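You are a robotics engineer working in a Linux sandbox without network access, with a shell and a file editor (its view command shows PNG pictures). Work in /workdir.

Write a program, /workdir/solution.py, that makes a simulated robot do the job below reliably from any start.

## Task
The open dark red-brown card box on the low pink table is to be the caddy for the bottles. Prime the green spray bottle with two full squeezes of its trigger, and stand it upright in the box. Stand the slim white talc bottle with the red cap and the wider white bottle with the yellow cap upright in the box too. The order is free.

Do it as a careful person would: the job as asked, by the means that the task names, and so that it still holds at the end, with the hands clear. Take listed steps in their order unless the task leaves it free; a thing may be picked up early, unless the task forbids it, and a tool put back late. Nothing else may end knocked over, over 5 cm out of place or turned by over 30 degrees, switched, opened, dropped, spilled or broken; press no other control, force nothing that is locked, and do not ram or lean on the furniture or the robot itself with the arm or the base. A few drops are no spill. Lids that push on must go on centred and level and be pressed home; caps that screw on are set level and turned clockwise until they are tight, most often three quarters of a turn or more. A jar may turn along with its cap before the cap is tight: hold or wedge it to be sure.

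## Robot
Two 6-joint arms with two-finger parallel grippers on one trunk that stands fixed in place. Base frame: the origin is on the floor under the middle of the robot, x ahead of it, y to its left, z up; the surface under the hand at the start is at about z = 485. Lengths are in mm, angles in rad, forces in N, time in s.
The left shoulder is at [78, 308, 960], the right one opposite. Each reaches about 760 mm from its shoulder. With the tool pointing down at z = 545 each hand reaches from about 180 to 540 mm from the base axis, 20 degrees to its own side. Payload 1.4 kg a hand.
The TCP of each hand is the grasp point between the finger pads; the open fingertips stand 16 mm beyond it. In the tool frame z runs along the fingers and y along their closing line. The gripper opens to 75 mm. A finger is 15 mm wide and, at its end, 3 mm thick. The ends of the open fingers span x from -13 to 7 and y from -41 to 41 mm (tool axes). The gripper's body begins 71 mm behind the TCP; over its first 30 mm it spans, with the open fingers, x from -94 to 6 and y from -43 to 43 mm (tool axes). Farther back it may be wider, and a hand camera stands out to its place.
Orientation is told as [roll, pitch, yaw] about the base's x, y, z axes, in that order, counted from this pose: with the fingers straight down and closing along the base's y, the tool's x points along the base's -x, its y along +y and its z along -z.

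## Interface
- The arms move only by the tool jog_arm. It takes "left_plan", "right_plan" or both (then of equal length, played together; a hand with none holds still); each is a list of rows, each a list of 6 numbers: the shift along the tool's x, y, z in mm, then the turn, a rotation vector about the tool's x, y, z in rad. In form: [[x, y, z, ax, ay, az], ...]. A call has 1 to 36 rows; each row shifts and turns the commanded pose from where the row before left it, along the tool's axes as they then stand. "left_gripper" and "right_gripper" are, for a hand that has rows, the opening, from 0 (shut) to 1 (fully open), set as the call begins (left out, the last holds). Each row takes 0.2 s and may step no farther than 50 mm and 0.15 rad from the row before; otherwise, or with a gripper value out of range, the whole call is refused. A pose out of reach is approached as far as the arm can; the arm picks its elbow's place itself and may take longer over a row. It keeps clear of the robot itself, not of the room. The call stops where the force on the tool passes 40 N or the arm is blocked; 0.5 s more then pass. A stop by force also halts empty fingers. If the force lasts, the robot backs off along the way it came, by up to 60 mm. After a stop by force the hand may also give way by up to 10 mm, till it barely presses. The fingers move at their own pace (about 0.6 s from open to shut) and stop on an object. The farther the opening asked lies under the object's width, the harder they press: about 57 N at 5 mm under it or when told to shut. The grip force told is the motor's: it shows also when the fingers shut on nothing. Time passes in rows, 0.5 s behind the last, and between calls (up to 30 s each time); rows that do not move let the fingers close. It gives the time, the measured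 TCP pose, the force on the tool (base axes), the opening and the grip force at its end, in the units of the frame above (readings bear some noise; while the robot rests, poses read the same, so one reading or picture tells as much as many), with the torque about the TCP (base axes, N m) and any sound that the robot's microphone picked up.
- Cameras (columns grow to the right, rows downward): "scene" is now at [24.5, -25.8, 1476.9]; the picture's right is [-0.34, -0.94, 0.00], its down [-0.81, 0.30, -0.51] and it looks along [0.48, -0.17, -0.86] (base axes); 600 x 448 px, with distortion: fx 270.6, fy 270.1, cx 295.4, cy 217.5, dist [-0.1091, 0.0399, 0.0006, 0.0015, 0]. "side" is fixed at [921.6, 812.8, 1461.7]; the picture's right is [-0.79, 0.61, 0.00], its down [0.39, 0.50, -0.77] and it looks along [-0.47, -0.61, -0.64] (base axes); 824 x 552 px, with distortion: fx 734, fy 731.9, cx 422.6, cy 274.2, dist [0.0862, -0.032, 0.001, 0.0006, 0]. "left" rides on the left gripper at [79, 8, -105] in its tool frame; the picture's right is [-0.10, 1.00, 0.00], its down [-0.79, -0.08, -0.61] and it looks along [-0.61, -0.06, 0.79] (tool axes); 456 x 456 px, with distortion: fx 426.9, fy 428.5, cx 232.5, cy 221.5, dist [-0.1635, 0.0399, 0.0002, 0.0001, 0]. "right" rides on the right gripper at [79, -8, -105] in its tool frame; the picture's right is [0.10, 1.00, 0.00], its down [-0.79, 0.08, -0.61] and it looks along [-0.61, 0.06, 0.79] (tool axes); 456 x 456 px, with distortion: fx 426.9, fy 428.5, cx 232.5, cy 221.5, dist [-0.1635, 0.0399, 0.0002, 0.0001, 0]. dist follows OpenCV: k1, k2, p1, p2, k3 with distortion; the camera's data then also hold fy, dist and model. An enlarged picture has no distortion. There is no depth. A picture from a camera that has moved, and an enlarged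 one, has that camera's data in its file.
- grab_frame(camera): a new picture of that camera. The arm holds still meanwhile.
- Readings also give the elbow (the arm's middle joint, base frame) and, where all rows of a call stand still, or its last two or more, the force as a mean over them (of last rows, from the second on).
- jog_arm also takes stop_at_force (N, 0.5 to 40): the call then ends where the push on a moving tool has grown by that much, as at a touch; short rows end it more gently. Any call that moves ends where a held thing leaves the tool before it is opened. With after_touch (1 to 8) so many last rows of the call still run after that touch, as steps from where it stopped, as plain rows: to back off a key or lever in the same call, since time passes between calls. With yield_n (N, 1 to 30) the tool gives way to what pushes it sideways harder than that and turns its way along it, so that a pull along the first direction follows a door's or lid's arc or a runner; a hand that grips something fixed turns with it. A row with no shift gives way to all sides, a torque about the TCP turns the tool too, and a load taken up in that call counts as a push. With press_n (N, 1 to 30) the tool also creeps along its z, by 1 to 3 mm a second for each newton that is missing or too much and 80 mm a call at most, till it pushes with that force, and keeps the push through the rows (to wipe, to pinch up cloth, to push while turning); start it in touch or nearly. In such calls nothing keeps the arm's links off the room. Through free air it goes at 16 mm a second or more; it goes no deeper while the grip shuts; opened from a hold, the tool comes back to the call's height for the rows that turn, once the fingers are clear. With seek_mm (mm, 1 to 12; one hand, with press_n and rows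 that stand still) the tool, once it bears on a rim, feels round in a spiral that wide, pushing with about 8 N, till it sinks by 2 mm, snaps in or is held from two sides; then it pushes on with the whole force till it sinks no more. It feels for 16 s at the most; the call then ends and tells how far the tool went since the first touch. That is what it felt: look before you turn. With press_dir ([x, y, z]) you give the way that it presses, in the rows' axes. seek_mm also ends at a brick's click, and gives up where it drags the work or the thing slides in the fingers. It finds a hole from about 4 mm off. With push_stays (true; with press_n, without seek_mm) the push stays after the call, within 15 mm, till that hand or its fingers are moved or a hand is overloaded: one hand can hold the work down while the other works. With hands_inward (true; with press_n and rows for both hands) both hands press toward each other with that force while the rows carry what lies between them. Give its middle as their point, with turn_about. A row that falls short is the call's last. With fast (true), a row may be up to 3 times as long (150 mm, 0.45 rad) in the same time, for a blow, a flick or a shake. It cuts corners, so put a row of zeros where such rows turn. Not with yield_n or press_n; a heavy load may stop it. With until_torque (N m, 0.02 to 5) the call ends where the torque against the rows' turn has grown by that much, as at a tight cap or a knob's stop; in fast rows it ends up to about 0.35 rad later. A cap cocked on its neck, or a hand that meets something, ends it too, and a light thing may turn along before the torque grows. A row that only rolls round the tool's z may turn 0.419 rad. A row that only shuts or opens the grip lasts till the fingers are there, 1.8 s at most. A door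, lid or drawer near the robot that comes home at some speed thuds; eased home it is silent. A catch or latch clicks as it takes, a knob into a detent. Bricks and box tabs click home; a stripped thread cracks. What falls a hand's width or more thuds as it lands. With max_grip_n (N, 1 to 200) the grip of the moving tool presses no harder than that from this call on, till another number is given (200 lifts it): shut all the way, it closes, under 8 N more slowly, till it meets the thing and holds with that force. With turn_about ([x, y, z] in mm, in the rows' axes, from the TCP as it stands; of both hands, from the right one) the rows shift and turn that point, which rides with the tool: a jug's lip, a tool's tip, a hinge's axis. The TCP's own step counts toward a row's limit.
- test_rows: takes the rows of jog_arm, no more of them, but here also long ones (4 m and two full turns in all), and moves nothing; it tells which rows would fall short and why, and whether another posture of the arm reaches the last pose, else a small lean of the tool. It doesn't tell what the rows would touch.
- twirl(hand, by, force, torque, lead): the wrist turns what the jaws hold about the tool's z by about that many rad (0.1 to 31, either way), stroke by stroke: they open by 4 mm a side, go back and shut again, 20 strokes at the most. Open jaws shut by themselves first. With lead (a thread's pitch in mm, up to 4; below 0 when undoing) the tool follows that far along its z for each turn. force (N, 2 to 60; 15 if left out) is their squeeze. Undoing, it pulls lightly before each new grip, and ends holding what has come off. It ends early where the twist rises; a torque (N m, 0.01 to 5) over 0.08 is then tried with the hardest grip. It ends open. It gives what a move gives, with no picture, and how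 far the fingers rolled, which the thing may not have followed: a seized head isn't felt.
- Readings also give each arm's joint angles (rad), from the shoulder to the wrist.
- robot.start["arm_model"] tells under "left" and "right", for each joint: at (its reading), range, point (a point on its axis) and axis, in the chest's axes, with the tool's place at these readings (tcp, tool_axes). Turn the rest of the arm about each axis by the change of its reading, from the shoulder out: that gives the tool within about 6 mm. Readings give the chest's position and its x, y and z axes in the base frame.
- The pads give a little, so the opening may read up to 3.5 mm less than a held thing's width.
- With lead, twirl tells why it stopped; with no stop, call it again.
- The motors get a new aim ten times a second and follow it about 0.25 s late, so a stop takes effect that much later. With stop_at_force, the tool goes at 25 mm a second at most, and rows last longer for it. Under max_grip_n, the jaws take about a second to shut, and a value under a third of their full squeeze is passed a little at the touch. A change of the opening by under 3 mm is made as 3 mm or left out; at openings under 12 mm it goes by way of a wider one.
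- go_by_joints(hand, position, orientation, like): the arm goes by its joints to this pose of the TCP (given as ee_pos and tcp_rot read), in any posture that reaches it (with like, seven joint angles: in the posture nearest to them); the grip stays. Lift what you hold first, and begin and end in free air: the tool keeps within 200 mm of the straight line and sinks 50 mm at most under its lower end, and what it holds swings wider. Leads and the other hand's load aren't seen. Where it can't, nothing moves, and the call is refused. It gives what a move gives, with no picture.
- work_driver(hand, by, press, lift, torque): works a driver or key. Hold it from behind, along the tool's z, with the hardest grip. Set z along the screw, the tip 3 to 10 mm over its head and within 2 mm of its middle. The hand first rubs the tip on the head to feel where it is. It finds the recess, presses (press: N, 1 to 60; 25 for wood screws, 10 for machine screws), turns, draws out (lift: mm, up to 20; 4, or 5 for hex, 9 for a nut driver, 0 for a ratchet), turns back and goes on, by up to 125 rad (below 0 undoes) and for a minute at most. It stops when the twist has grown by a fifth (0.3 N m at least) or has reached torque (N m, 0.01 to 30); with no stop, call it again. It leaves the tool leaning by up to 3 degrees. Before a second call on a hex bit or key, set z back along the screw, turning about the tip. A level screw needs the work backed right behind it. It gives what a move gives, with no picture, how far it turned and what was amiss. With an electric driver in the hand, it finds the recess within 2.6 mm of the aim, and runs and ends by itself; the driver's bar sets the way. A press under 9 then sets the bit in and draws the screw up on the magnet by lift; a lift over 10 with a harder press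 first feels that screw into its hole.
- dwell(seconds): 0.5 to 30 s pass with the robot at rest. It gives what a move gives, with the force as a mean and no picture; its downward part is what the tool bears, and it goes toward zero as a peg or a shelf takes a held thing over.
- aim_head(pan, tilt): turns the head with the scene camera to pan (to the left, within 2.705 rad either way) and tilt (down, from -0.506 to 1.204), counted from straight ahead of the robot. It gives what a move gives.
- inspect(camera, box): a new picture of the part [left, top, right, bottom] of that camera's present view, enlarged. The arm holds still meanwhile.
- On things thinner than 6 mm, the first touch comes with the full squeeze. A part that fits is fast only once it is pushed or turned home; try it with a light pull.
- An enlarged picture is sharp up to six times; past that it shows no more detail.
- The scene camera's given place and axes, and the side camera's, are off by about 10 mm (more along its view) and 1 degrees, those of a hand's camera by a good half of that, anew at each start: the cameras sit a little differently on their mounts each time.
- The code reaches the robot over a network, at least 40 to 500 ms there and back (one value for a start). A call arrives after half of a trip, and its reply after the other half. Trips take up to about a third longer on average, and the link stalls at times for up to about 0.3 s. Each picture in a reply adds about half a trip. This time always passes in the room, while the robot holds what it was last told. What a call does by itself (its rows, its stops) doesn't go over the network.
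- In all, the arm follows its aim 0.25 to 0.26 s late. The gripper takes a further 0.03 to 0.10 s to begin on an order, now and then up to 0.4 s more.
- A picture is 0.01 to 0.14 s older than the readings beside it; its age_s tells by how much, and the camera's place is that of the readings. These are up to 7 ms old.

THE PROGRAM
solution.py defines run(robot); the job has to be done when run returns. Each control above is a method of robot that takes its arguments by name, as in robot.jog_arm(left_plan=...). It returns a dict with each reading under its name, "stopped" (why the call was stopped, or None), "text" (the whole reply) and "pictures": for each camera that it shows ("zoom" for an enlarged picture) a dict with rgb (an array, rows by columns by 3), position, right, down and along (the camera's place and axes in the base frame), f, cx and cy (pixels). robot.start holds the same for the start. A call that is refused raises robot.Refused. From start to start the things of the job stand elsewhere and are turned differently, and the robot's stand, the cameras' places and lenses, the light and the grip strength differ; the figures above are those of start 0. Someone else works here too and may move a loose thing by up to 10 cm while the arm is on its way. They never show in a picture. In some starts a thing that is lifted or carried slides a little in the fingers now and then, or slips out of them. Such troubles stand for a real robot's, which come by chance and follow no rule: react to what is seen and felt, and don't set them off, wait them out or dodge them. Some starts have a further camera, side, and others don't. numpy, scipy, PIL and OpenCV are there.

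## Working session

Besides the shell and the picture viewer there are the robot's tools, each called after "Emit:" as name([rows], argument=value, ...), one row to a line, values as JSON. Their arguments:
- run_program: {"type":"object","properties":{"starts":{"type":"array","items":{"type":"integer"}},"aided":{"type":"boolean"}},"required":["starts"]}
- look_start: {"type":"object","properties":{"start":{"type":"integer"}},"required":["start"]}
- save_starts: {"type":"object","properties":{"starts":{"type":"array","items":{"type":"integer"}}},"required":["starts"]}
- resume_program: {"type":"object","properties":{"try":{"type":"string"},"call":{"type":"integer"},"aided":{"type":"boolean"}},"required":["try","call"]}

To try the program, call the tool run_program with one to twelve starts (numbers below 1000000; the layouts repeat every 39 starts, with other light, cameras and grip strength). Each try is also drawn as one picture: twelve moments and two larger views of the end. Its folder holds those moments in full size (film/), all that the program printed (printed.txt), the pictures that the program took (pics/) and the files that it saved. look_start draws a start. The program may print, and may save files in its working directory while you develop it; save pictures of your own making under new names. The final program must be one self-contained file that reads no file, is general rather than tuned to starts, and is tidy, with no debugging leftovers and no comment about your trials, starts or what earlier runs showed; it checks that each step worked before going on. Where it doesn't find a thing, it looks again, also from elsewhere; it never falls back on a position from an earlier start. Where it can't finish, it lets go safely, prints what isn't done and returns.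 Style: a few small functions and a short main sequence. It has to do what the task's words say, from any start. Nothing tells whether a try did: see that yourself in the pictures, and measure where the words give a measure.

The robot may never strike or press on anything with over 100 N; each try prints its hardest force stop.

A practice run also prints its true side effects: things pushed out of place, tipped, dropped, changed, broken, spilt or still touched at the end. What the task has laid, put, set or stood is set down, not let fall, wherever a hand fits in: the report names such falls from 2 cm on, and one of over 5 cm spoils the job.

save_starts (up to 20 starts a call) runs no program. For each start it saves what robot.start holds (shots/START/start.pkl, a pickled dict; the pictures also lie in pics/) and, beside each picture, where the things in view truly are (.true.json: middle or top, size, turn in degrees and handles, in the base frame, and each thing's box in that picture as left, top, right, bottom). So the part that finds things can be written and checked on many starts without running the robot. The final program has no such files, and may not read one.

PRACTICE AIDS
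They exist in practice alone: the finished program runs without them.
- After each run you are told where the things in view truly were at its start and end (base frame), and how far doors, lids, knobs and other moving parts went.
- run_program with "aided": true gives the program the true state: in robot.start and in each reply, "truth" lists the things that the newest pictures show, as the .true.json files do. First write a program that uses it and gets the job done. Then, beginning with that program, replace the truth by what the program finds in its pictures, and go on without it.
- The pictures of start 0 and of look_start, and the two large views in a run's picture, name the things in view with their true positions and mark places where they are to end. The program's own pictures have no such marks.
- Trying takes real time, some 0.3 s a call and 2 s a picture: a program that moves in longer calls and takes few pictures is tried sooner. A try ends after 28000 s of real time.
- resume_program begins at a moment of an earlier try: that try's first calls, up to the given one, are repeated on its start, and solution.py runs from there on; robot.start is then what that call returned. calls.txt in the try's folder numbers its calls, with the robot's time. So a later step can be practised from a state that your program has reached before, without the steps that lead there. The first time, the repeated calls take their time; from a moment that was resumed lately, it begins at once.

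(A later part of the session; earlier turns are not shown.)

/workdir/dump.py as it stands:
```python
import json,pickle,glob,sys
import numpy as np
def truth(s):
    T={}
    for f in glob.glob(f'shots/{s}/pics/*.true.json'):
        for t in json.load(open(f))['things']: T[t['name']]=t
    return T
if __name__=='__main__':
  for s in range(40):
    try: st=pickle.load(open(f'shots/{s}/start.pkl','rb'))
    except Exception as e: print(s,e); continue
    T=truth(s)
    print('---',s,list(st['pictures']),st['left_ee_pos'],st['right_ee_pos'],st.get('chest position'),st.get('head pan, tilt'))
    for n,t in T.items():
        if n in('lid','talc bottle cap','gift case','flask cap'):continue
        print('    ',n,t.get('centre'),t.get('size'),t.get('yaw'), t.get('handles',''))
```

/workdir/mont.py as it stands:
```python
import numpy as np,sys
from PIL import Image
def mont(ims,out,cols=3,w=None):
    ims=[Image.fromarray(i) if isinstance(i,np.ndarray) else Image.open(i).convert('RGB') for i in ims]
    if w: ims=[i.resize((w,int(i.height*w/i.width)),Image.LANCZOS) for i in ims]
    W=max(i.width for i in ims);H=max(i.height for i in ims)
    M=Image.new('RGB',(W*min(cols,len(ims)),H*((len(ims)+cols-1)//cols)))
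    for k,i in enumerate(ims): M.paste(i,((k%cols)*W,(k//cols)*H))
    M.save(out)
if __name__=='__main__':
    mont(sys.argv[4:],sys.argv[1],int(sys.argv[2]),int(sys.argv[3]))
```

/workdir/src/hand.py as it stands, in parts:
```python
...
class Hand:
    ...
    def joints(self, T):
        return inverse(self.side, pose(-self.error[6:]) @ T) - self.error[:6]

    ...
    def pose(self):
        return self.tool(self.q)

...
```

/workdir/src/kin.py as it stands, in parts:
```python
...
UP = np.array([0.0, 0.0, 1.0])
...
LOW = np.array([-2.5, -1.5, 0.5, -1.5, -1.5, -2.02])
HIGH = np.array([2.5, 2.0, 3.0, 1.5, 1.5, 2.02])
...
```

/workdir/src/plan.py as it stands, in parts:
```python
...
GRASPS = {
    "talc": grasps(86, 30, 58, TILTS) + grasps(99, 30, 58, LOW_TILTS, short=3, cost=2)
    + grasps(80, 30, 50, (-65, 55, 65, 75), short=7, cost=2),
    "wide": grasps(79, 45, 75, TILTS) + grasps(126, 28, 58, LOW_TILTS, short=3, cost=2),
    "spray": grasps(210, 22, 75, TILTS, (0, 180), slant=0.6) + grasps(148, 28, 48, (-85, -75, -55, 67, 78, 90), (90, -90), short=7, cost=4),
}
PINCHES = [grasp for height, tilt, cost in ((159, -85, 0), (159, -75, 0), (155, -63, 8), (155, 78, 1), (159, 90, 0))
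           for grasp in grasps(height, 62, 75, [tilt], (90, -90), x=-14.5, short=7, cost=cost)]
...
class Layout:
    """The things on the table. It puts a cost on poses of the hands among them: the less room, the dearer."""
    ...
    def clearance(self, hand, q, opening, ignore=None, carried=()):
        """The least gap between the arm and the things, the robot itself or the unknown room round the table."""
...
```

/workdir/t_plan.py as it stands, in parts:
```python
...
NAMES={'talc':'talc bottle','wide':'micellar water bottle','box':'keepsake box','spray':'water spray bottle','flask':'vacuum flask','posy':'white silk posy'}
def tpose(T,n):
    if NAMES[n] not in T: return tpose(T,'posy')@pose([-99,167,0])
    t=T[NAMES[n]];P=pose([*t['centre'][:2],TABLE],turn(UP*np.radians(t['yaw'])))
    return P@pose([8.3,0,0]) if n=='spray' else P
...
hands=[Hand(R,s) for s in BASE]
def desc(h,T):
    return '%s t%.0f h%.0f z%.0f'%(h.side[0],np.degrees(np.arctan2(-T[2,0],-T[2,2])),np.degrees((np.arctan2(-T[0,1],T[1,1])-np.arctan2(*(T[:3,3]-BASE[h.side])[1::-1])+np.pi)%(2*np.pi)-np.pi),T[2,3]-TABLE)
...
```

```bash
cd /workdir; cat src/job.py
```

```text
# ---------------------------------------------------------------- the job

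SQUEEZES, ROUNDS = 2, 16
UNDER_THE_TRUNK = [(220, -200), (190, -300), (240, 40)]
ELSEWHERE = [(380, -320), (300, 250), (500, -100), (550, 250)]
HOVER = pose(75 * UP)


class Job:
    """What is known of the table and what has been done so far, with the steps that do the rest."""

    def __init__(self, robot):
        self.robot, self.hands = robot, [Hand(robot, side) for side in BASE]
        self.things, self.spots, self.head_error = {}, [], None
        self.squeezes, self.stowed, self.upset = 0, set(), set()
        self.unsearched, self.last_pick = {"flask"}, None

    @property
    def layout(self):
        return Layout(self.hands, self.things, self.spots)

    def travel(self, hand, goal):
        for path in self.layout.way(hand, goal):
            if np.ptp(path, axis=0).max() > 0.01:
                hand.follow(path, BRISK)
                require(apart(hand.pose, hand.tool(path[-1])) < 45, f"the {hand.side} hand doesn't get where it should")
                hand.slide(hand.tool(path[-1]), within=6)

    def park(self, but=None):
        for hand in self.hands:
            if hand is not but and apart(hand.pose, hand.rest) > 50:
                self.travel(hand, hand.rest)

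    def face(self, point, hand=None, lowest=0):
        """Bring a hand, the nearer one unless told, to a good viewpoint on the point; give that hand."""
        hand = hand or self.hands[int(point[1] < 100)]
        self.park(but=hand)
        self.travel(hand, self.layout.viewpoint(hand, np.asarray(point, float), lowest))
        return hand

    def sees(self, hand, name, astray=5):
        """Whether the hand's camera finds the thing about where it should be; if so, its pose is updated."""
        T = hand.sight(name, self.things[name], astray)
        if T is not None:
            self.things[name] = T
        return T is not None

    def finds(self, hand, name):
        """The same, from a good viewpoint."""
        return self.sees(self.face(centre_of(self.things[name], name), hand), name)

    def overview(self):
        """The head camera's view of the table, its place corrected by how large the box looks."""
        self.park()
        self.robot.aim_head(pan=0, tilt=1.15)
        camera = self.robot.start["pictures"]["scene"]
        middle, half = np.array([camera["cx"], camera["cy"]]), camera["f"] * np.array([0.66, 0.49])
        box = np.r_[np.maximum(middle - half, 0), np.minimum(middle + half, camera["rgb"].shape[1::-1])]
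        view = View(self.robot.inspect(camera="scene", box=box.astype(int).tolist())["pictures"]["zoom"])
        view.hide(PLATE)
        if self.head_error is None and (found := detect(view, "box", next(stances("box")))):
            self.head_error = (TABLE - found.pose[2, 3]) / view.pose[2, 2]
        view.pose = view.pose @ pose([0, 0, self.head_error or 0])
        return view

    def note(self, name, T):
        if name not in self.things or norm(self.things[name][:2, 3] - T[:2, 3]) > 12 or name not in ROUND and apart(self.things[name], T) > 12:
            self.things[name] = T
            self.spots.append(T[:2, 3])

    def pin_down(self, name, view):
        """Settle where and how a thing stands from this view and a second, near one; forget it if it isn't there."""
        guesses = [*spot(view, name), *([self.things[name]] if name in self.things else [])]
        if not guesses:
            return
        self.things[name] = guesses[0]
        hand = self.face(np.mean([centre_of(T, name) for T in guesses], 0))
        views = view, hand.view()
        self.things[name] = max(guesses + list(spot(views[1], name)), key=lambda T: sum(
            merit(track(view, name, T, looseness(name, T, 8)), looseness(name, T, 8)) for view in views))
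        if self.sees(hand, name, astray=20):
            self.spots.append(self.things[name][:2, 3])
            self.upset.discard(name)
        else:
            del self.things[name]

    def survey(self):
        """Map the table with the head camera, and with the hands' cameras where that doesn't do."""
        view, needed = self.overview(), {"box", *BOTTLES}
        seen = {name: next(spot(view, name), None) for name in SHAPES} | {"posy": detect_posy(view)}
        for name, T in seen.items():
            if T is not None and upright(T) and name not in self.upset:
                self.note(name, T)
        for hand in self.hands:
            if hand.doubt is ERROR_SPREAD and seen["box"] is not None:
                require(self.finds(hand, "box"), "the box isn't where it was")
        for name in sorted(needed):
            if seen[name] is None or not upright(seen[name]) or name in self.upset:
                self.pin_down(name, view)
        for points, sought in ((UNDER_THE_TRUNK, needed | self.unsearched), (ELSEWHERE, needed)):
            for x, y in points:
                if missing := sought - set(self.things):
                    view = self.face([x, y, TABLE + 100], lowest=TABLE + 350).view()
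                    for name in sorted(missing):
                        self.pin_down(name, view)
        self.unsearched = set()

    def left_over(self):
        """The bottles that haven't been set down in the box, or don't stand there any more."""
        return [name for name in BOTTLES if name not in self.stowed or not {name, "box"} <= set(self.things) or not upright(self.things[name])
                or np.any(np.abs((inv(self.things["box"]) @ self.things[name])[:2, 3]) > BOX_INSIDE)]

    def next_step(self):
        names = [name for name in self.left_over() if {name, "box"} <= set(self.things)]
        return self.layout.plan(names, self.squeezes < SQUEEZES)[1]

    def approach(self, hand, name, grasp):
        """Come to within sight and a straight way of the grasp."""
        require(self.finds(hand, name), f"the {TITLES[name]} isn't where it was")
        poses = (self.things[name] @ grasp.pose)[None]
        require(self.layout.grasp_cost(hand, name, grasp, poses)[0] < 2 * TOO_DEAR, f"the {TITLES[name]} is out of reach that way")
        self.travel(hand, poses[0] @ pose(grasp.away * STAND_OFF))

    def close_in(self, hand, name, grasp, astray=5):
        """Bring the open fingers round the thing, looking at it on the way."""
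        for back in (45, 0):
            require(self.sees(hand, name, astray), f"the {TITLES[name]} isn't where it was")
            if back:
                hand.grip(grasp.opening)
            goal = self.things[name] @ grasp.pose @ pose(grasp.away * back)
            hand.slide(goal, within=1.5)
            require(apart(hand.pose, goal) < 6, f"the hand doesn't get to the {TITLES[name]}")

    def back_out(self, hand, away):
        hand.slide(hand.pose @ pose(away * STAND_OFF), within=8)
        hand.grip(75)

    def squeeze(self, hand):
        """Press the trigger home and let it go, in stages and with the finger behind the collar standing still."""
        tailward = np.sign(dot(hand.pose[:3, 1], self.things["spray"][:3, 0]))
        for gap, aside in ((63, 0), (56, 3), (50, 3), (0, 0)):
            hand.grip(gap, force=30, aside=aside * tailward)
        pressed = hand.gap
        for gap, aside in ((55, -3), (62, -3), (75, 0)):
            hand.grip(gap, aside=aside * tailward)
        require(40 < pressed < 55, f"the trigger wasn't pressed home: the fingers stopped {pressed:.0f} mm apart")

    def prime(self, step):
        self.approach(step.hand, "spray", step.grasp)
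        while self.squeezes < SQUEEZES:
            self.close_in(step.hand, "spray", step.grasp, astray=10 if self.squeezes else 5)
            self.squeeze(step.hand)
            self.squeezes += 1
            self.back_out(step.hand, step.grasp.away)

    def pick(self, hand, name, grasp):
        self.approach(hand, name, grasp)
        self.close_in(hand, name, grasp)
        hand.grip(0)
        require(abs(hand.gap - grasp.width) < 6, f"the fingers didn't get the {TITLES[name]}")
        hand.load, hand.hold, self.last_pick = name, inv(grasp.pose), grasp
        self.stowed.discard(name)
        del self.things[name]
        hand.slide(HOVER @ hand.pose, within=8)

    def hover(self, hand, places):
        """Carry the bottle to above the one of these places that suits the arm best, and give that place."""
        places = (places[:, None] @ SPINS[hand.load]).reshape(-1, 4, 4)
        costs = self.layout.grasp_cost(hand, hand.load, self.last_pick, places @ inv(hand.hold))
        require(costs.min(initial=np.inf) < 2 * TOO_DEAR, f"there is no room to put the {TITLES[hand.load]} down")
        costs += norm(places[:, :2, 3] - hand.pose[:2, 3], axis=1) / 50
        self.travel(hand, HOVER @ places[np.argmin(costs)] @ inv(hand.hold))
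        return places[np.argmin(costs)]

    def set_down(self, hand, place, leeway=30):
        name, goal = hand.load, place @ inv(hand.hold)
        hand.slide(HOVER @ goal, within=3)
        require(-20 < hand.lower(goal) < leeway, f"the {TITLES[name]} didn't come down where it should")
        hand.grip(self.last_pick.opening)
        hand.load, self.things[name] = None, place
        self.back_out(hand, self.last_pick.away)
        require(self.sees(hand, name, astray=8), f"the {TITLES[name]} doesn't stand where it was put")

    def shift(self, step):
        self.pick(step.hand, step.name, step.grasp)
        place = self.hover(step.hand, step.place[None])
        step.hand.check_hold(step.hand.view())
        self.set_down(step.hand, place)

    def stow(self, step):
        hand = step.hand
        self.pick(hand, step.name, step.grasp)
        slot = inv(self.things["box"]) @ self.hover(hand, self.things["box"] @ step.place[None])
        if not self.sees(hand, "box"):
            require(self.finds(hand, "box"), "the box isn't where it was")
            slot = inv(self.things["box"]) @ self.hover(hand, self.things["box"] @ step.place[None])
        self.set_down(hand, self.things["box"] @ slot)
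        self.stowed.add(step.name)

    def do(self, step):
        """Carry a step out. After a failure the bottle is looked at closely, and that grasp is less liked."""
        tried = self.things[step.name] @ step.grasp.pose
        try:
            getattr(self, step.action)(step)
        except (Trouble, self.robot.Refused):
            step.hand.mishaps.append(tried)
            step.hand.doubt = ERROR_SPREAD
            self.upset.add(step.name)
            raise

    def let_go(self):
        """Stand a held bottle on the table, and draw the hands away from the things."""
        for hand in self.hands:
            if hand.load and hand.gap > 12:
                hand.slide(pose(40 * UP) @ hand.pose, within=8)
                hand.check_hold(hand.view())
                self.set_down(hand, self.hover(hand, self.layout.stations(hand.load)[0]), leeway=80)
            hand.load = None
            if hand.gap < 73 or hand.pose[2, 3] < TABLE + 260:
                hand.grip(min(hand.gap + 25, 75))
                self.back_out(hand, -UP)

    def report(self):
        if self.squeezes < SQUEEZES:
            print(f"Not done: the spray bottle has had {self.squeezes} of its {SQUEEZES} squeezes.")
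        for name in self.left_over():
            print(f"Not done: the {TITLES[name]} hasn't been stood in the box.")


def attempt(robot, action):
    """Whether the action ran through; what went wrong is printed."""
    try:
        action()
    except (Trouble, robot.Refused) as trouble:
        print("Trouble:", trouble)
        return False
    return True


def run(robot):
    job = Job(robot)
    for _ in range(ROUNDS):
        if attempt(robot, job.let_go) and attempt(robot, job.survey):
            step = job.next_step()
            if step is None:
                break
            attempt(robot, lambda: job.do(step))
    if attempt(robot, job.let_go):
        attempt(robot, job.park)
    job.report()
```

```bash
cd /workdir; cat src/vis.py; cat src/debug.py
```

```text
def rings(*levels):
    """Corner points of a round convex part, from (height, radius) or (height, half length, half width)."""
    a = np.linspace(0, 2 * np.pi, 24, endpoint=False)
    return np.vstack([np.c_[r[0] * np.cos(a), r[-1] * np.sin(a), z + 0 * a] for z, *r in levels])


def slab(half_width, *outline):
    return np.array([[x, y, z] for x, z in outline for y in (-half_width, half_width)], float)


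# Each thing as convex parts with their colours; the first part is the one by which it is spotted.
SHAPES = {
    "talc": [("red", rings((90, 15), (108.5, 15), (110, 13.5))), ("white", rings((0, 14), (2, 15), (90, 15)))],
    "wide": [("yellow", rings((118, 14), (134, 14), (136, 12))), ("white", rings((110, 11), (118, 11))),
             ("white", rings((0, 22), (3, 24), (84, 24), (94, 21), (110, 11)))],
    "box": [("maroon", slab(82.5, (-75, 0), (75, 0), (75, 50), (-75, 50)))],
    "flask": [("salmon", rings((0, 31), (185, 32))), ("white", rings((185, 32), (202, 30), (230, 30), (234, 27)))],
    "spray": [("green", rings((0, 37, 23), (4, 40.5, 26), (78, 40.5, 26), (95, 36, 24), (138, 13.3, 13.3))),
              ("green", rings((138, 13.3), (161, 13.3))),
              ("orange", rings((161, 16.3), (180, 16.3))), ("orange", rings((180, 10.5), (192, 10.5))),
              ("orange", slab(6, (-41, 201), (-32, 199), (-38.5, 175), (-46, 176))),
              ("orange", slab(6, (-46, 176), (-38.5, 175), (-38, 155), (-43.5, 155))),
              ("orange", slab(7, (-57.5, 206), (-43.5, 206), (-43.5, 220), (-57.5, 220))),
              ("white", slab(11, (-43.5, 202), (-17, 197), (-17, 225), (-43.5, 225))),
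              ("white", slab(11, (-17, 197), (15, 189), (15, 225), (-17, 225))),
              ("white", slab(11, (15, 189), (35, 181), (40.5, 186), (36, 212), (22, 225), (15, 225)))],
}
TITLES = {"talc": "talc bottle", "wide": "wide bottle", "spray": "spray bottle", "box": "box"}
LYING_HEIGHT = {"talc": 15, "wide": 24, "spray": 26}
BOTTLES, ROUND = ("wide", "talc", "spray"), ("talc", "wide", "flask")
LEAST_MATCH, CLEAR_MATCH = 0.3, 0.44
FINGER = np.array([[-26, 37.5, -10], [-15.5, 37.5, 3], [-4.3, 37.5, 14], [5.5, 37.5, 14.5], [5.5, 39, 15],
                   [5.5, 40.4, 15], [5.5, 42.8, 1], [5.5, 45.2, -11], [5.5, 49, -20]])
JAW = np.vstack([FINGER, [[-80, 37.5, -71], [5.5, 37.5, -71], [5.5, 62, -71]]])
PALM, PLATE = slab(60, (-94, -71), (6, -71), (-94, -90), (6, -90)), slab(410, (-100, 893), (150, 893))

Fit = namedtuple("Fit", "pose move spread match")


def centre_of(T, name):
    return apply(T, np.vstack([part for _, part in SHAPES[name]])).mean(0)


def upright(T):
    return T[2, 2] > 0.97


def outline(view, corners):
    """Those corners of a convex part that lie on its outline, in their order."""
    return corners[cv2.convexHull(view.project(corners).astype(np.float32), returnPoints=False)[:, 0]]


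def fill(image, view, corners, value=1):
    return cv2.fillConvexPoly(image, view.project(outline(view, corners)).round().astype(np.int32), int(value))


def paint(view, name, T):
    """For each pixel, the number of the thing's colour that should show there."""
    labels = np.zeros_like(view.hidden)
    for colour, part in sorted(SHAPES[name], key=lambda entry: -norm(apply(T, entry[1]).mean(0) - view.pose[:3, 3])):
        fill(labels, view, apply(T, part), 1 + list(view.masks).index(colour))
    return labels


def sample(image, pixels):
    pixels = pixels.astype(np.float32)
    return cv2.remap(image, pixels[..., 0], pixels[..., 1], cv2.INTER_LINEAR, borderMode=cv2.BORDER_REPLICATE)


def rim(view, name, T):
    """Points on the visible outlines of the thing's colours, with their normals in the picture and their colours."""
    points, normals, colours = [], [], []
    for colour, part in SHAPES[name]:
        corners = outline(view, apply(T, part))
        sides = np.roll(view.project(corners), -1, 0) - view.project(corners)
        ends = np.r_[0, norm(sides, axis=1).cumsum()]
        side, share = np.divmod(np.interp(np.arange(0, ends[-1], 3), ends, np.arange(len(ends))), 1)
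        side = side.astype(int) % len(sides)
        points.append(corners[side] + share[:, None] * (np.roll(corners, -1, 0) - corners)[side])
        normals.append(sides[side, ::-1] * [1, -1] / (norm(sides[side], axis=1, keepdims=True) + 1e-9))
        colours += [list(view.masks).index(colour)] * len(side)
    points, normals, colours = np.vstack(points), np.vstack(normals), np.array(colours)
    pixels, labels = view.project(points), paint(view, name, T)
    inner, outer = ((pixels + way * normals).round().astype(int).clip(0, np.array(labels.shape[::-1]) - 1).T[::-1] for way in (-2, 2))
    shown = (labels[tuple(inner)] == colours + 1) & (labels[tuple(outer)] != colours + 1) & (view.hidden[tuple(outer)] == 0)
    return points[shown], normals[shown], colours[shown]


def edges(view, pixels, normals, colours, steps):
    """For each rim point and each step along its normal, how much it looks like the edge of that colour."""
    def across(image, way, aside=0):
        return sample(image, (pixels + aside * normals[:, ::-1] * [1, -1])[:, None] + (steps + way)[:, None] * normals[:, None])

    change = norm(sum(across(view.tones, 1.2, aside) - across(view.tones, -1.2, aside) for aside in (-2, 0, 2)), axis=2) / 3
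    peak = change >= np.maximum(np.roll(change, 1, 1), np.roll(change, -1, 1))
    inside, outside = np.zeros((2,) + change.shape)
    for index, (colour, mask) in enumerate(view.masks.items()):
        if (own := colours == index).any():
            inside[own] = np.maximum(across(mask, -2), across(mask, -3.5))[own]
            outside[own] = across(mask, 3)[own] * (colour != "white")
    return peak * change ** 2 / (change ** 2 + 0.06 ** 2) * (0.15 + 0.85 * inside) * (1 - 0.6 * outside)


def align(view, name, T, reach):
    """The shift across the view, by reach at most, at which the thing's colours match best."""
    depth = max(view.depth(centre_of(T, name)), 50)
    pad = int(np.clip(reach * view.K[0, 0] / depth / 2, 1, 110))
    score, labels = np.zeros((2 * pad + 1,) * 2, np.float32), paint(view, name, T)[::2, ::2]
    for index, (colour, mask) in enumerate(view.masks.items()):
        inside = (labels == index + 1).astype(np.uint8)
        if colour != "white" and inside.any():
            x, y, width, height = cv2.boundingRect(grow(inside, 3))
            template = (2.0 * inside - grow(inside, 3))[y:y + height, x:x + width] / np.sqrt(inside.sum() + 10)
            window = np.pad(mask[::2, ::2], pad)[y:y + height + 2 * pad, x:x + width + 2 * pad]
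            score += cv2.matchTemplate(window.astype(np.float32), template.astype(np.float32), cv2.TM_CCORR)
    away = np.linspace(-1, 1, 2 * pad + 1) ** 2
    where = cv2.minMaxLoc((score + 0.01) * (1 - 0.15 * (away + away[:, None])))[3]
    return view.pose[:3, :2] @ (2.0 * (np.array(where) - pad)) * depth / view.K[0, 0]


def fit(view, name, T, spread, shift, rounds=((5, 4, 3), (3, 2, 1.5), (1.5, 1.2, 1.2))):
    """Move the thing until its outline lies on edges of the picture; spread is the covariance of that move.

    Gives the pose, the move (shift and turn about the thing's centre), its covariance and how well it all matches.
    """
    centre, move = centre_of(T, name), np.r_[shift, 0, 0, 0]
    grain = max(1, 0.6 * view.K[0, 0] / max(view.depth(centre), 50))

    def moved():
        return pose(centre + move[:3], turn(move[3:])) @ pose(-centre) @ T

    for tolerances in grain * np.array(rounds):
        points, normals, colours = rim(view, name, moved())
        if len(points) < 12:
            return Fit(T, move, spread, 0.0)
        pixels, steps, first = view.project(points), np.arange(-4, 4, 0.2) * tolerances[0], move
        evidence = edges(view, pixels, normals, colours, steps)
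        white = colours == list(view.masks).index("white")
        share = np.where(white, 1 / (white.sum() + 20), 1 / ((~white).sum() + 20))
        share /= share.sum()
        nudges = [axis for axis in np.eye(3)] + [np.cross(axis, points - centre - move[:3]) for axis in np.eye(3)]
        J = np.stack([dot(view.project(points + 1e-3 * nudge) - pixels, normals) / 1e-3 for nudge in nudges], 1)
        for tolerance in np.repeat(tolerances, 2):
            offsets = steps - (J @ (move - first))[:, None]
            votes = evidence * np.exp(-0.5 * (offsets / tolerance) ** 2)
            weights = min(len(points) / 3, 30) * share / (votes.sum(1) + 0.2) / grain ** 2
            information = J.T @ (J * (weights * votes.sum(1))[:, None]) + inv(spread)
            move = move + np.linalg.solve(information, J.T @ (weights * dot(votes, offsets)) - np.linalg.solve(spread, move))
    return Fit(moved(), move, inv(information), share @ votes.max(1))


def looseness(name, T, astray):
    """The covariance of the pose of a thing that may be this far astray on the table."""
    lean = 0.003 if name == "box" else 0.02 if upright(T) else 0.1
    return np.diag([astray, astray, 1.5 if upright(T) else 4, lean, lean, min(astray / 100, 0.2)]) ** 2


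def merit(found, spread):
    return found.match - found.move @ inv(spread) @ found.move / 200


def track(view, name, T, spread):
    """The fit of a thing that is expected at T, begun there and where its colours are, whichever is better."""
    shifts = np.zeros(3), align(view, name, T, 4 * np.sqrt(spread[:3, :3].diagonal().max()))
    return max((fit(view, name, T, spread, shift) for shift in shifts), key=lambda found: merit(found, spread))


def in_work_area(point):
    return 40 < point[0] < 800 and abs(point[1]) < 540


def stances(name):
    """The ways in which the thing can stand, then those of lying and of leaning, with its foot over the origin."""
    yaws = np.radians(np.arange(0, 360, 15))
    yield pose(TABLE * UP, about("z", yaws[:1 if name in ROUND else 12 if name == "box" else None]))
    for leans in ([90], [70, 45]) if name in BOTTLES else ():
        yaw, lean = grid(yaws, np.radians(leans if name in ROUND else np.r_[leans, np.negative(leans)]))
        yield pose(np.outer(TABLE + LYING_HEIGHT[name] * abs(np.sin(lean)), UP), about("z", yaw) @ about("x", lean))


def detect(view, name, choice):
    """The best fit of the thing in one of these stances anywhere in the view, as far off as its size says, or None."""
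    colour, part = SHAPES[name][0]
    count, labels = cv2.connectedComponents(grow(view.masks[colour], 3))
    seeds = []
    for pixels in (np.argwhere((labels == label) & (view.masks[colour] > 0))[:, ::-1] for label in range(1, count)):
        for stance in choice if len(pixels) > 20 else ():
            middle = apply(stance, part).mean(0)
            T = pose(view.at_height(pixels.mean(0), middle[2]) - middle) @ stance
            area = cv2.contourArea(view.project(outline(view, apply(T, part))).astype(np.float32))
            if in_work_area(T[:3, 3]) and 0.12 * area < len(pixels) < 2 * area:
                ray, spread = (T[:3, 3] - view.pose[:3, 3]) * 0.02, looseness(name, T, 30)
                spread[:3, :3] += np.outer(ray, ray)
                shift = align(view, name, T, 30)
                seeds.append((fit(view, name, T, spread, shift, [(3,)]).match, T, spread, shift))
    fits = [fit(view, name, *seed[1:]) for seed in sorted(seeds, key=lambda seed: -seed[0])[:6]]
    return max((found for found in fits if found.match > CLEAR_MATCH and stands_out(view, name, found.pose)),
               key=lambda found: found.match, default=None)


def stands_out(view, name, T):
    """Whether enough of the thing is in view, with the table or the box round it rather than more of its colour."""
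    inside = (paint(view, name, T) > 0).astype(np.uint8)
    border = (grow(inside, 10) > grow(inside, 3)) & (view.hidden == 0)
    hull = view.project(outline(view, apply(T, np.vstack([part for _, part in SHAPES[name]]))))
    return ((inside > view.hidden).sum() > 0.4 * cv2.contourArea(hull.astype(np.float32)) and border.any()
            and (view.masks["pale"] | view.masks["maroon"])[border].mean() > 0.3
            and view.masks[SHAPES[name][0][0]][border].mean() < 0.15)


def spot(view, name):
    """Poses on the table that the thing may have by this view: standing, lying and leaning."""
    for choice in stances(name):
        if found := detect(view, name, choice):
            centre = centre_of(found.pose, name)
            level = view.at_height(view.project(centre), centre[2] - lowest(found.pose, name) + TABLE)
            yield resting(pose(level - centre) @ found.pose, name, TABLE)


def lowest(T, name):
    return min(apply(T, part)[:, 2].min() for _, part in SHAPES[name])


def resting(T, name, floor):
    """The pose set on a floor, and plumb if it nearly is, about the thing's middle."""
    centre = centre_of(T, name)
    if upright(T):
        T = pose(centre, turn(np.cross(T[:3, 2], UP))) @ pose(-centre) @ T
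    return pose((floor - lowest(T, name)) * UP) @ T


def detect_posy(view):
    """The pose of the densest patch of grey-green petals on the table, or None."""
    light = np.log(view.grey)
    busy = np.abs(light - cv2.GaussianBlur(light, (0, 0), 3)).clip(0, 0.25) * view.masks["leaf"]
    scale = view.K[0, 0] / (view.pose[2, 3] - TABLE - 165)
    density = cv2.GaussianBlur(busy, (0, 0), 35 * scale)
    for index in np.argsort(-density[::2, ::2], axis=None)[:3000]:
        row, column = 2 * np.array(np.unravel_index(index, density[::2, ::2].shape))
        if density[row, column] > 0.03 and in_work_area(view.at_height((column, row), TABLE + 165)):
            patch = np.argwhere(cv2.GaussianBlur(busy, (0, 0), 7 * scale) > 0.45 * density[row, column])
            row, column = patch[norm(patch - [row, column], axis=1) < 105 * scale].mean(0)
            return pose(view.at_height((column, row), TABLE + 165) - 165 * UP)
    return None


def finger_edges(view):
    """For each open finger, how well its outline shows at each shift from where the view expects it."""
    def slopes(image):
        image = cv2.GaussianBlur(image.astype(np.float32), (0, 0), 1)
        return np.dstack([cv2.Sobel(image, -1, 1, 0), cv2.Sobel(image, -1, 0, 1)]).clip(-0.5, 0.5)

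    maps = []
    for mirror in ([1, -1, 1], [1, 1, 1]):
        drawn = np.zeros(np.array(view.grey.shape) * 4, np.uint8)
        cv2.fillPoly(drawn, [(view.project(FINGER * mirror) * 4 + 1.5).round().astype(np.int32)], 255)
        drawn = cv2.resize(drawn, None, fx=0.25, fy=0.25, interpolation=cv2.INTER_AREA) / -255.0
        u, v = view.project(FINGER[4] * mirror).round().astype(int)
        template = slopes(drawn)[v - 8:v + 55, u - 45:u + 45]
        maps.append(cv2.matchTemplate(slopes(np.log(view.grey))[v - 58:v + 105, u - 95:u + 95], template, cv2.TM_CCORR))
    return np.array(maps)


def mount_correction(view, maps):
    """The move of the hand camera, in the tool's frame, that puts both fingertips where the maps show them."""
    tips = FINGER[4] * np.array([[1, -1, 1], [1, 1, 1]])
    both = sum(grow(scores, 6) for scores in maps)
    maps = maps * grow((both == both.max()).astype(np.uint8), 7)
    weights = np.maximum(maps - 0.9 * maps.max((1, 2), keepdims=True), 0)
    shifts = np.einsum("fvu,avu->fa", weights, np.indices(both.shape)[::-1]) / weights.sum((1, 2))[:, None] - 50
    seen, origin = view.project(tips) + shifts, view.pose[:3, 3]

    def moved(x):
        return pose(origin + x[:3], turn(x[3:])) @ pose(-origin)

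    def errors(x):
        return np.r_[(view.project(apply(inv(moved(x)), tips)) - seen).ravel(), x[:3] / 5, x[3:] / 0.008]

    return moved(least_squares(errors, np.zeros(6)).x)


# ======== development only
import pickle,time
np.set_printoptions(suppress=True,linewidth=200,precision=1)
_N={'talc':'talc bottle','wide':'micellar water bottle','box':'keepsake box','spray':'water spray bottle','flask':'vacuum flask','posy':'white silk posy'}
class _D: n=0;truth={};t=0;pics=[];calls=0;last=None;trig=None
def _log(*a): open('log.txt','a').write('%4d %5.0f '%(_D.calls,_D.t)+' '.join(str(x) for x in a)+'\n')
def _draw(v,items,tag):
    im=(255*(v.rgb/255.)**.75).astype(np.uint8)
    for n,T,c in items:
        if n in SHAPES:
            for p in v.project(rim(v,n,T)[0]): cv2.circle(im,tuple(p.round().astype(int).tolist()),1 if c[0]==0 else 0,c,-1)
        else: cv2.polylines(im,[(v.project(outline(v,apply(T,rings((165,80)))))*16).round().astype(np.int32)],True,c,1,cv2.LINE_AA,4)
    _D.n+=1;cv2.putText(im,'%d %s'%(_D.n,tag),(4,16),0,.5,(255,255,0),1)
    cv2.imwrite('v%02d.jpg'%_D.n,im[...,::-1])
class _Robot:
    def __init__(s,r): s.r=r;s.start=r.start;s.Refused=r.Refused
    def __getattr__(s,k):
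        def f(**a):
            r=getattr(s.r,k)(**a);_D.calls+=1;_D.t=r.get('t',_D.t) or _D.t
            if k=='jog_arm': _D.last=r
            for t in r.get('truth') or []: _D.truth[t['name']]=t
            if r.get('stopped'): _log('STOPPED',r['stopped'][:90],[(s,r[s+'_ee_pos'],r[s+'_finger_gap']) for s in BASE],[l for l in r['text'].split('\n') if 'sound' in l or 'thud' in l])
            elif 'thud' in r['text'] or 'short' in r['text'] or 'sound' in r['text']: _log('TEXT',[l[:200] for l in r['text'].split('\n') if 'thud' in l or 'short' in l or 'sound' in l])
            if r.get('pictures'): _D.pic=list(r['pictures'].values())[0]
            return r
        return f
def _wrap(cls,name):
    def deco(g):
        f=getattr(cls,name);setattr(cls,name,lambda *a,**k:g(f,*a,**k))
    return deco
_track=track
def track(view,name,T,spread):
    out=_track(view,name,T,spread);_D.fit=(view,name,T,spread,out);return out
def _err(n,T):
    t=_D.truth.get(_N[n])
    if not t: return '' if upright(T) else 'LEAN %.0f'%np.degrees(np.arccos(T[2,2]))
    c=apply(T,np.array([[-8.3*(n=='spray'),0,{'spray':112,'talc':55,'wide':68}.get(n,0)]]))[0,:2]
    return 'err %s'%(c-t['centre'][:2])+(' yaw %.0f'%((np.degrees(np.arctan2(T[1,0],T[0,0]))-t['yaw']+90)%180-90) if n in('box','spray') else '')+('' if upright(T) else ' LEAN %.0f'%np.degrees(np.arccos(T[2,2])))
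@_wrap(Hand,'check_hold')
def _(f,h,view):
    H=h.hold;hid=view.hidden.copy();f(h,view);v,n,T0,S,F=_D.fit;hid,view.hidden=view.hidden,hid
    _draw(v,[(n,T0,(255,0,255)),(n,F.pose,(0,255,255))],'hold q%.2f'%F.match)
    pickle.dump((_D.pic,v.pose,n,T0,S,h.gap,h.load,v.hidden),open('s%02d.pkl'%_D.n,'wb'));view.hidden=hid
    d=step_between(inv(H),inv(F.pose)@h.pose)
    _log(' hold',_D.n,n,'q %.2f m %.1f'%(F.match,F.move@inv(S)@F.move),d[:3],np.degrees(d[3:]),'gap',h.gap)
@_wrap(Hand,'sight')
def _(f,h,name,T,*a,**k):
    R=f(h,name,T,*a,**k)
    v,n,T0,S,(T1,x,c,q)=_D.fit
    _draw(v,[(name,T0,(255,0,255)),(name,T1,(0,255,255))],'%s %s q%.2f'%(h.side,name,q))
    pickle.dump((_D.pic,v.pose,name,T0,S,h.gap,h.load,v.hidden),open('s%02d.pkl'%_D.n,'wb'))
    _log(' sight',_D.n,h.side[0],name,'UNSEEN' if R is None else '','q %.2f m %.1f s %.1f'%(q,x@inv(S)@x,np.sqrt(np.linalg.eigvalsh(c[:2,:2]).max())),x[:3],np.degrees(x[3:]),'E',np.degrees(h.error[:6]),h.error[6:],_err(name,T if R is None else R))
    return R
@_wrap(Job,'overview')
def _(f,j):
    v=f(j);_D.over=(v,_D.pic,dict(_D.truth));return v
@_wrap(Job,'pin_down')
def _(f,j,name,view):
    pic=_D.over[1] if view is _D.over[0] else _D.pic;n=_D.n
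    f(j,name,view)
    if _D.n>n:
        _draw(view,[(name,T,(0,255,255)) for T in spot(view,name)],'first '+name);pickle.dump((pic,view.pose,dict(_D.truth),view.hidden),open('n%02d.pkl'%_D.n,'wb'))
    _log('pin',_D.n,name,name in j.things and (j.things[name][:2,3].round(),_err(name,j.things[name])))
@_wrap(Job,'survey')
def _(f,j):
    f(j);view,pic,truth=_D.over
    _draw(view,[(n,T,(0,255,255)) for n,T in j.things.items()],'map')
    pickle.dump((pic,view.pose,truth,view.hidden),open('n%02d.pkl'%_D.n,'wb'))
    _log('map',_D.n,*['|%s %s %s'%(n,T[:2,3].round(),_err(n,T)) for n,T in j.things.items()])
def _desc(h,T):
    return '%s t%.0f h%.0f z%.0f'%(h.side[0],np.degrees(np.arctan2(-T[2,0],-T[2,2])),np.degrees((np.arctan2(-T[0,1],T[1,1])-np.arctan2(*(T[:3,3]-BASE[h.side])[1::-1])+np.pi)%(2*np.pi)-np.pi),T[2,3]-TABLE)
@_wrap(Job,'next_step')
def _(f,j):
    t=time.process_time();st=f(j)
    _log('STEP %.0fs'%(time.process_time()-t),st and '%s %s %s'%(st.action,st.name,_desc(st.hand,j.things[st.name]@st.grasp.pose)));return st
@_wrap(Job,'close_in')
def _(f,j,h,name,g,**k):
    f(j,h,name,g,**k)
    _log(' at',step_between(j.things[name]@g.pose,h.pose)[:3]);_draw(_raw(h),[(name,j.things[name],(0,255,255))],'at')
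def _raw(h):
    v=View(h.robot.grab_frame(camera=h.side)['pictures'][h.side]);v.pose=h.pose@h.mount@h.camera;return v
@_wrap(Hand,'grip')
def _(f,h,gap,*a,**k):
    f(h,gap,*a,**k)
    if gap==0:
        _draw(_raw(h),[],'shut %.1f'%h.gap)
        _log(' grip',h.gap,_D.last[h.side+'_gripper_force'],'trig',_D.truth.get('water spray bottle trigger',{}).get('now'))
@_wrap(Hand,'lower')
def _(f,h,goal,*a,**k):
    tr=[];fo=h.follow
    def g(*a): fo(*a);tr.append('%.0f/%.0f'%(h.pose[2,3]-goal[2,3],_D.last[h.side+'_wrist_force'][2]))
    h.follow=g
    try: r=f(h,goal,*a,**k)
    finally: del h.follow;_log(' lower',_desc(h,goal),*tr,'xy',(h.pose-goal)[:2,3],'gap',h.gap)
    _draw(_raw(h),[],'down');return r
_require=require
def require(c,m):
    if not c: _log('TROUBLE',m)
    _require(c,m)
_run=run
def run(robot):
    _run(_Robot(robot));_log('END')
```

```bash
cd /workdir; ls; ls -d runs/* 2>/dev/null | tail -3; cat t_x.py; cat t_plan.py; cat vv.py
```

```text
build.sh
dump.py
exp1.py
exp2.py
geo.py
mont.py
old
pics
runs
shots
solution.py
src
start0
t_col.py
t_det.py
t_err.py
t_f.py
t_f2.py
t_fin.py
t_fit.py
t_loc.py
t_m.py
t_map.py
t_plan.py
t_room.py
t_room2.py
t_sc.py
t_x.py
vv.py
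runs/013_start4
runs/013_start6
runs/013_start7
exec(open('t_plan.py').read().split("if __name__")[0])
T=truth(12);things={n:tpose(T,n) for n in NAMES};spots=[t[:2,3]+[-12,5] for t in things.values()]
for n,p in dict(box=(614,-140),flask=(270,-218),spray=(573,168),posy=(459,-263),talc=(617,-201),wide=(607,-86)).items(): things[n][:2,3]=p
hands[1].error=np.r_[np.radians([.5,.3,0,1.8,-1.8,-2.2]),-2.2,-1.4,-4]
import re
l=[l for l in open('runs/013_start12/log.txt') if re.search('sight \d+ l',l)][-1];m=re.search(r'E \[(.*?)\] \[(.*?)\]',l)
hands[0].error=np.r_[np.radians([float(x) for x in m[1].split()]),[float(x) for x in m[2].split()]]
L=Layout(hands,things,spots);Tt=things['spray'][None];ch=GRASPS['spray']
take=L.grasp_costs('spray',Tt,ch)[0][...,0]
for hi,gi in np.argwhere(take<200): print('take',desc(hands[hi],Tt[0]@ch[gi].pose),round(take[hi,gi]))
pin=L.grasp_costs('spray',Tt,PINCHES)[0][...,0];print('pinch',pin.min())
slots,c=L.slots('spray',True);print(len(slots),c.min());put=L.grasp_costs('spray',slots,ch).min(-1)+c[:,None,None];print('put',put.min())
st,c=L.stations('spray');print(len(st));print('pinch there',L.grasp_costs('spray',st,PINCHES).min())
for hi,gi in np.argwhere(take<200)[:3]:
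    h=hands[hi];g=ch[gi];P=Tt@g.pose
    for nm,Q in (('at',P),('back',P@pose(g.away*100)),('up',pose(70*UP)@P)): q=h.joints(Q);print(nm,q.round(2).tolist(),L.clearance(h,q,g.opening,'spray'))
import sys,time
exec(''.join(open(f'src/{n}.py').read() for n in('kin','cam','vis','hand','plan')))
import pickle
from dump import truth
np.set_printoptions(suppress=True,linewidth=200,precision=1)
NAMES={'talc':'talc bottle','wide':'micellar water bottle','box':'keepsake box','spray':'water spray bottle','flask':'vacuum flask','posy':'white silk posy'}
def tpose(T,n):
    if NAMES[n] not in T: return tpose(T,'posy')@pose([-99,167,0])
    t=T[NAMES[n]];P=pose([*t['centre'][:2],TABLE],turn(UP*np.radians(t['yaw'])))
    return P@pose([8.3,0,0]) if n=='spray' else P
class R: start=pickle.load(open('shots/0/start.pkl','rb'))
hands=[Hand(R,s) for s in BASE]
def desc(h,T):
    return '%s t%.0f h%.0f z%.0f'%(h.side[0],np.degrees(np.arctan2(-T[2,0],-T[2,2])),np.degrees((np.arctan2(-T[0,1],T[1,1])-np.arctan2(*(T[:3,3]-BASE[h.side])[1::-1])+np.pi)%(2*np.pi)-np.pi),T[2,3]-TABLE)
def simulate(things,o):
    spots=[tuple(t[:2,3]) for t in things.values()]
    todo=['wide','talc','spray'];primed=False;t0=time.time()
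    for it in range(8):
        if not todo: break
        P=Layout(hands,things,spots)
        c,st=P.plan(todo,not primed)
        if st is None: o+=' FAIL';break
        sk=st.grasp.opening==50
        o+=' |%.0f %s %s %s%s'%(c,st.action,st.name[0],desc(st.hand,things[st.name]@st.grasp.pose),' NECK' if sk else '')
        if st.action=='prime': primed=True
        elif st.action=='shift': things[st.name]=st.place
        else: things[st.name]=things['box']@st.place;todo.remove(st.name)
    print(o,'%.0fs'%(time.time()-t0),flush=True)
if __name__=='__main__':
  for s in eval(sys.argv[1]):
    T=truth(s);simulate({n:tpose(T,n) for n in NAMES},'%2d'%s)
import sys,glob
from mont import mont
w=int(sys.argv[1]);fs=[]
for a in sys.argv[2:]:
    r,s,idx=a.split(':')
    for i in eval('[%s]'%idx.replace('-',',')) if '-' not in idx else range(int(idx.split('-')[0]),int(idx.split('-')[1])+1):
        fs+=glob.glob('runs/%03d_start%s/v%02d.jpg'%(int(r),s,i))
mont(fs,'pics/z.png',max(1,min(len(fs),1800//w)),w)
```

```bash
cd /workdir; export OMP_NUM_THREADS=1; grep -h "TEXT" runs/013_*/log.txt | cut -c1-330 | head -20; grep -c . runs/013_*/log.txt; cat > t_x.py <<'EOF'
exec(open('t_plan.py').read().split("if __name__")[0])
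T=truth(12);things={n:tpose(T,n) for n in NAMES};spots=[t[:2,3]+[-12,5] for t in things.values()]
print({n:t[:2,3] for n,t in things.items()})
for n,p in dict(box=(614,-140),flask=(270,-218),spray=(573,168),posy=(459,-263),talc=(617,-201),wide=(607,-86)).items(): things[n][:2,3]=p
import re
l=[l for l in open('runs/013_start12/log.txt') if re.search('sight \d+ l',l)][-1];m=re.search(r'E \[(.*?)\] \[(.*?)\]',l)
for err in (np.zeros(9),np.r_[np.radians([float(x) for x in m[1].split()]),[float(x) for x in m[2].split()]]):
  hands[0].error=err
  L=Layout(hands,things,spots);Tt=things['spray'][None];ch=GRASPS['spray']
  h=hands[0]
  for g in ch+PINCHES:
    P=Tt@g.pose;o=''
    ok=True
    for nm,Q in (('at',P),('back',P@pose(g.away*100)),('up',pose(70*UP)@P)):
        q=h.joints(Q);mar=np.minimum(q-LOW,HIGH-q)[0];o+=' %s j%d %.2f c%.0f'%(nm,mar.argmin()+1,mar.min(),L.clearance(h,q,g.opening,'spray')[0]);ok&=mar.min()>-.25
    if ok: print(desc(h,P[0]),o)
  print()
EOF
python t_x.py
```

```text
 678  1158 TEXT ["right hand out of reach, approached as far as the arm can: row 7 (row 7: the arm would meet the robot's body; short by 12.0 mm and 0.017 rad)"]
 679  1159 TEXT ["right hand out of reach, approached as far as the arm can: row 1 (row 1: the arm would meet the robot's body; short by 4.0 mm and 0.0 rad)"]
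 680  1160 TEXT ["right hand out of reach, approached as far as the arm can: row 1 (row 1: the arm would meet the robot's body; short by 4.0 mm and 0.0 rad)"]
 681  1161 TEXT ["right hand out of reach, approached as far as the arm can: row 1 (row 1: the arm would meet the robot's body; short by 4.0 mm and 0.0 rad)"]
 162   297 TEXT ['left hand out of reach, approached as far as the arm can: row 5 (row 5: joint 4 at its end (1 is at the shoulder); short by 3.0 mm and 0.0 rad)']
 163   298 TEXT ['left hand out of reach, approached as far as the arm can: row 1 (row 1: joint 4 at its end (1 is at the shoulder); short by 6.0 mm and 0.0 rad)']
 164   299 TEXT ['left hand out of reach, approached as far as the arm can: row 1 (row 1: joint 4 at its end (1 is at the shoulder); short by 6.0 mm and 0.0 rad)']
 165   300 TEXT ['left hand out of reach, approached as far as the arm can: row 1 (row 1: joint 4 at its end (1 is at the shoulder); short by 5.0 mm and 0.0 rad)']
 166   302 TEXT ['left hand out of reach, approached as far as the arm can: row 1 (row 1: joint 4 at its end (1 is at the shoulder); short by 5.0 mm and 0.0 rad)']
 167   303 TEXT ['left hand out of reach, approached as far as the arm can: row 2 (row 2: joint 4 at its end (1 is at the shoulder); short by 6.0 mm and 0.0 rad)']
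 168   304 TEXT ['left hand out of reach, approached as far as the arm can: row 2 (row 2: joint 4 at its end (1 is at the shoulder); short by 13.0 mm and 0.035 rad)']
 169   305 TEXT ['left hand out of reach, approached as far as the arm can: row 2 (row 2: joint 4 at its end (1 is at the shoulder); short by 12.0 mm and 0.035 rad)']
 170   307 TEXT ['left hand out of reach, approached as far as the arm can: row 2 (row 2: joint 4 at its end (1 is at the shoulder); short by 12.0 mm and 0.017 rad)']
 171   308 TEXT ['left hand out of reach, approached as far as the arm can: row 2 (row 2: joint 4 at its end (1 is at the shoulder); short by 11.0 mm and 0.017 rad)']
 319   483 TEXT ["right hand out of reach, approached as far as the arm can: row 2 (row 2: the arm would meet the robot's body; short by 6.0 mm and 0.017 rad)"]
 320   484 TEXT ["right hand out of reach, approached as far as the arm can: row 2 (row 2: the arm would meet the robot's body; short by 6.0 mm and 0.017 rad)"]
 321   485 TEXT ["right hand out of reach, approached as far as the arm can: row 2 (row 2: the arm would meet the robot's body; short by 7.0 mm and 0.017 rad)"]
 322   486 TEXT ["right hand out of reach, approached as far as the arm can: row 2 (row 2: the arm would meet the robot's body; short by 6.0 mm and 0.017 rad)"]
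 481   702 TEXT ['right hand out of reach, approached as far as the arm can: row 8 (row 8: joint 4 at its end (1 is at the shoulder); short by 19.0 mm and 0.035 rad)']
runs/013_start1/log.txt:101
runs/013_start12/log.txt:29
runs/013_start22/log.txt:197
runs/013_start4/log.txt:134
runs/013_start6/log.txt:101
runs/013_start7/log.txt:125
{'talc': array([511., -48.]), 'wide': array([495.,  71.]), 'box': array([ 626., -143.]), 'spray': array([588.7, 155.7]), 'flask': array([ 281., -210.]), 'posy': array([ 469., -258.])}
l t15 h-78 z209  at j3 0.16 c-30 back j3 0.23 c7 up j3 0.12 c20
l t30 h-78 z208  at j3 0.29 c-49 back j3 0.20 c-27 up j3 0.28 c-14
l t40 h-78 z207  at j3 0.31 c-56 back j3 0.03 c-71 up j3 0.31 c-39
l t-45 h103 z214  at j3 -0.03 c-64 back j3 0.07 c-5 up j3 0.18 c-28
l t-30 h103 z212  at j3 0.21 c-30 back j3 0.24 c27 up j3 0.28 c-8
l t-15 h103 z211  at j3 0.26 c-4 back j3 0.18 c49 up j3 0.27 c7
l t67 h13 z146  at j4 0.28 c44 back j4 0.00 c33 up j4 0.38 c44

l t15 h-78 z209  at j3 -0.01 c-30 back j3 0.16 c7 up j3 -0.06 c20
l t30 h-78 z208  at j3 0.20 c-49 back j3 0.16 c-27 up j3 0.20 c-14
l t40 h-78 z207  at j3 0.24 c-56 back j3 -0.01 c-71 up j3 0.26 c-39
l t-45 h103 z214  at j3 -0.17 c-64 back j3 0.04 c-5 up j3 0.14 c-28
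l t-30 h103 z212  at j3 0.14 c-30 back j3 0.19 c27 up j3 0.23 c-8
l t-15 h103 z211  at j3 0.17 c-4 back j3 0.07 c49 up j3 0.20 c7
l t67 h13 z146  at j4 0.26 c52 back j4 -0.01 c45 up j4 0.35 c54
/workdir/t_x.py:6: SyntaxWarning: invalid escape sequence '\d'
  l=[l for l in open('runs/013_start12/log.txt') if re.search('sight \d+ l',l)][-1];m=re.search(r'E \[(.*?)\] \[(.*?)\]',l)
```

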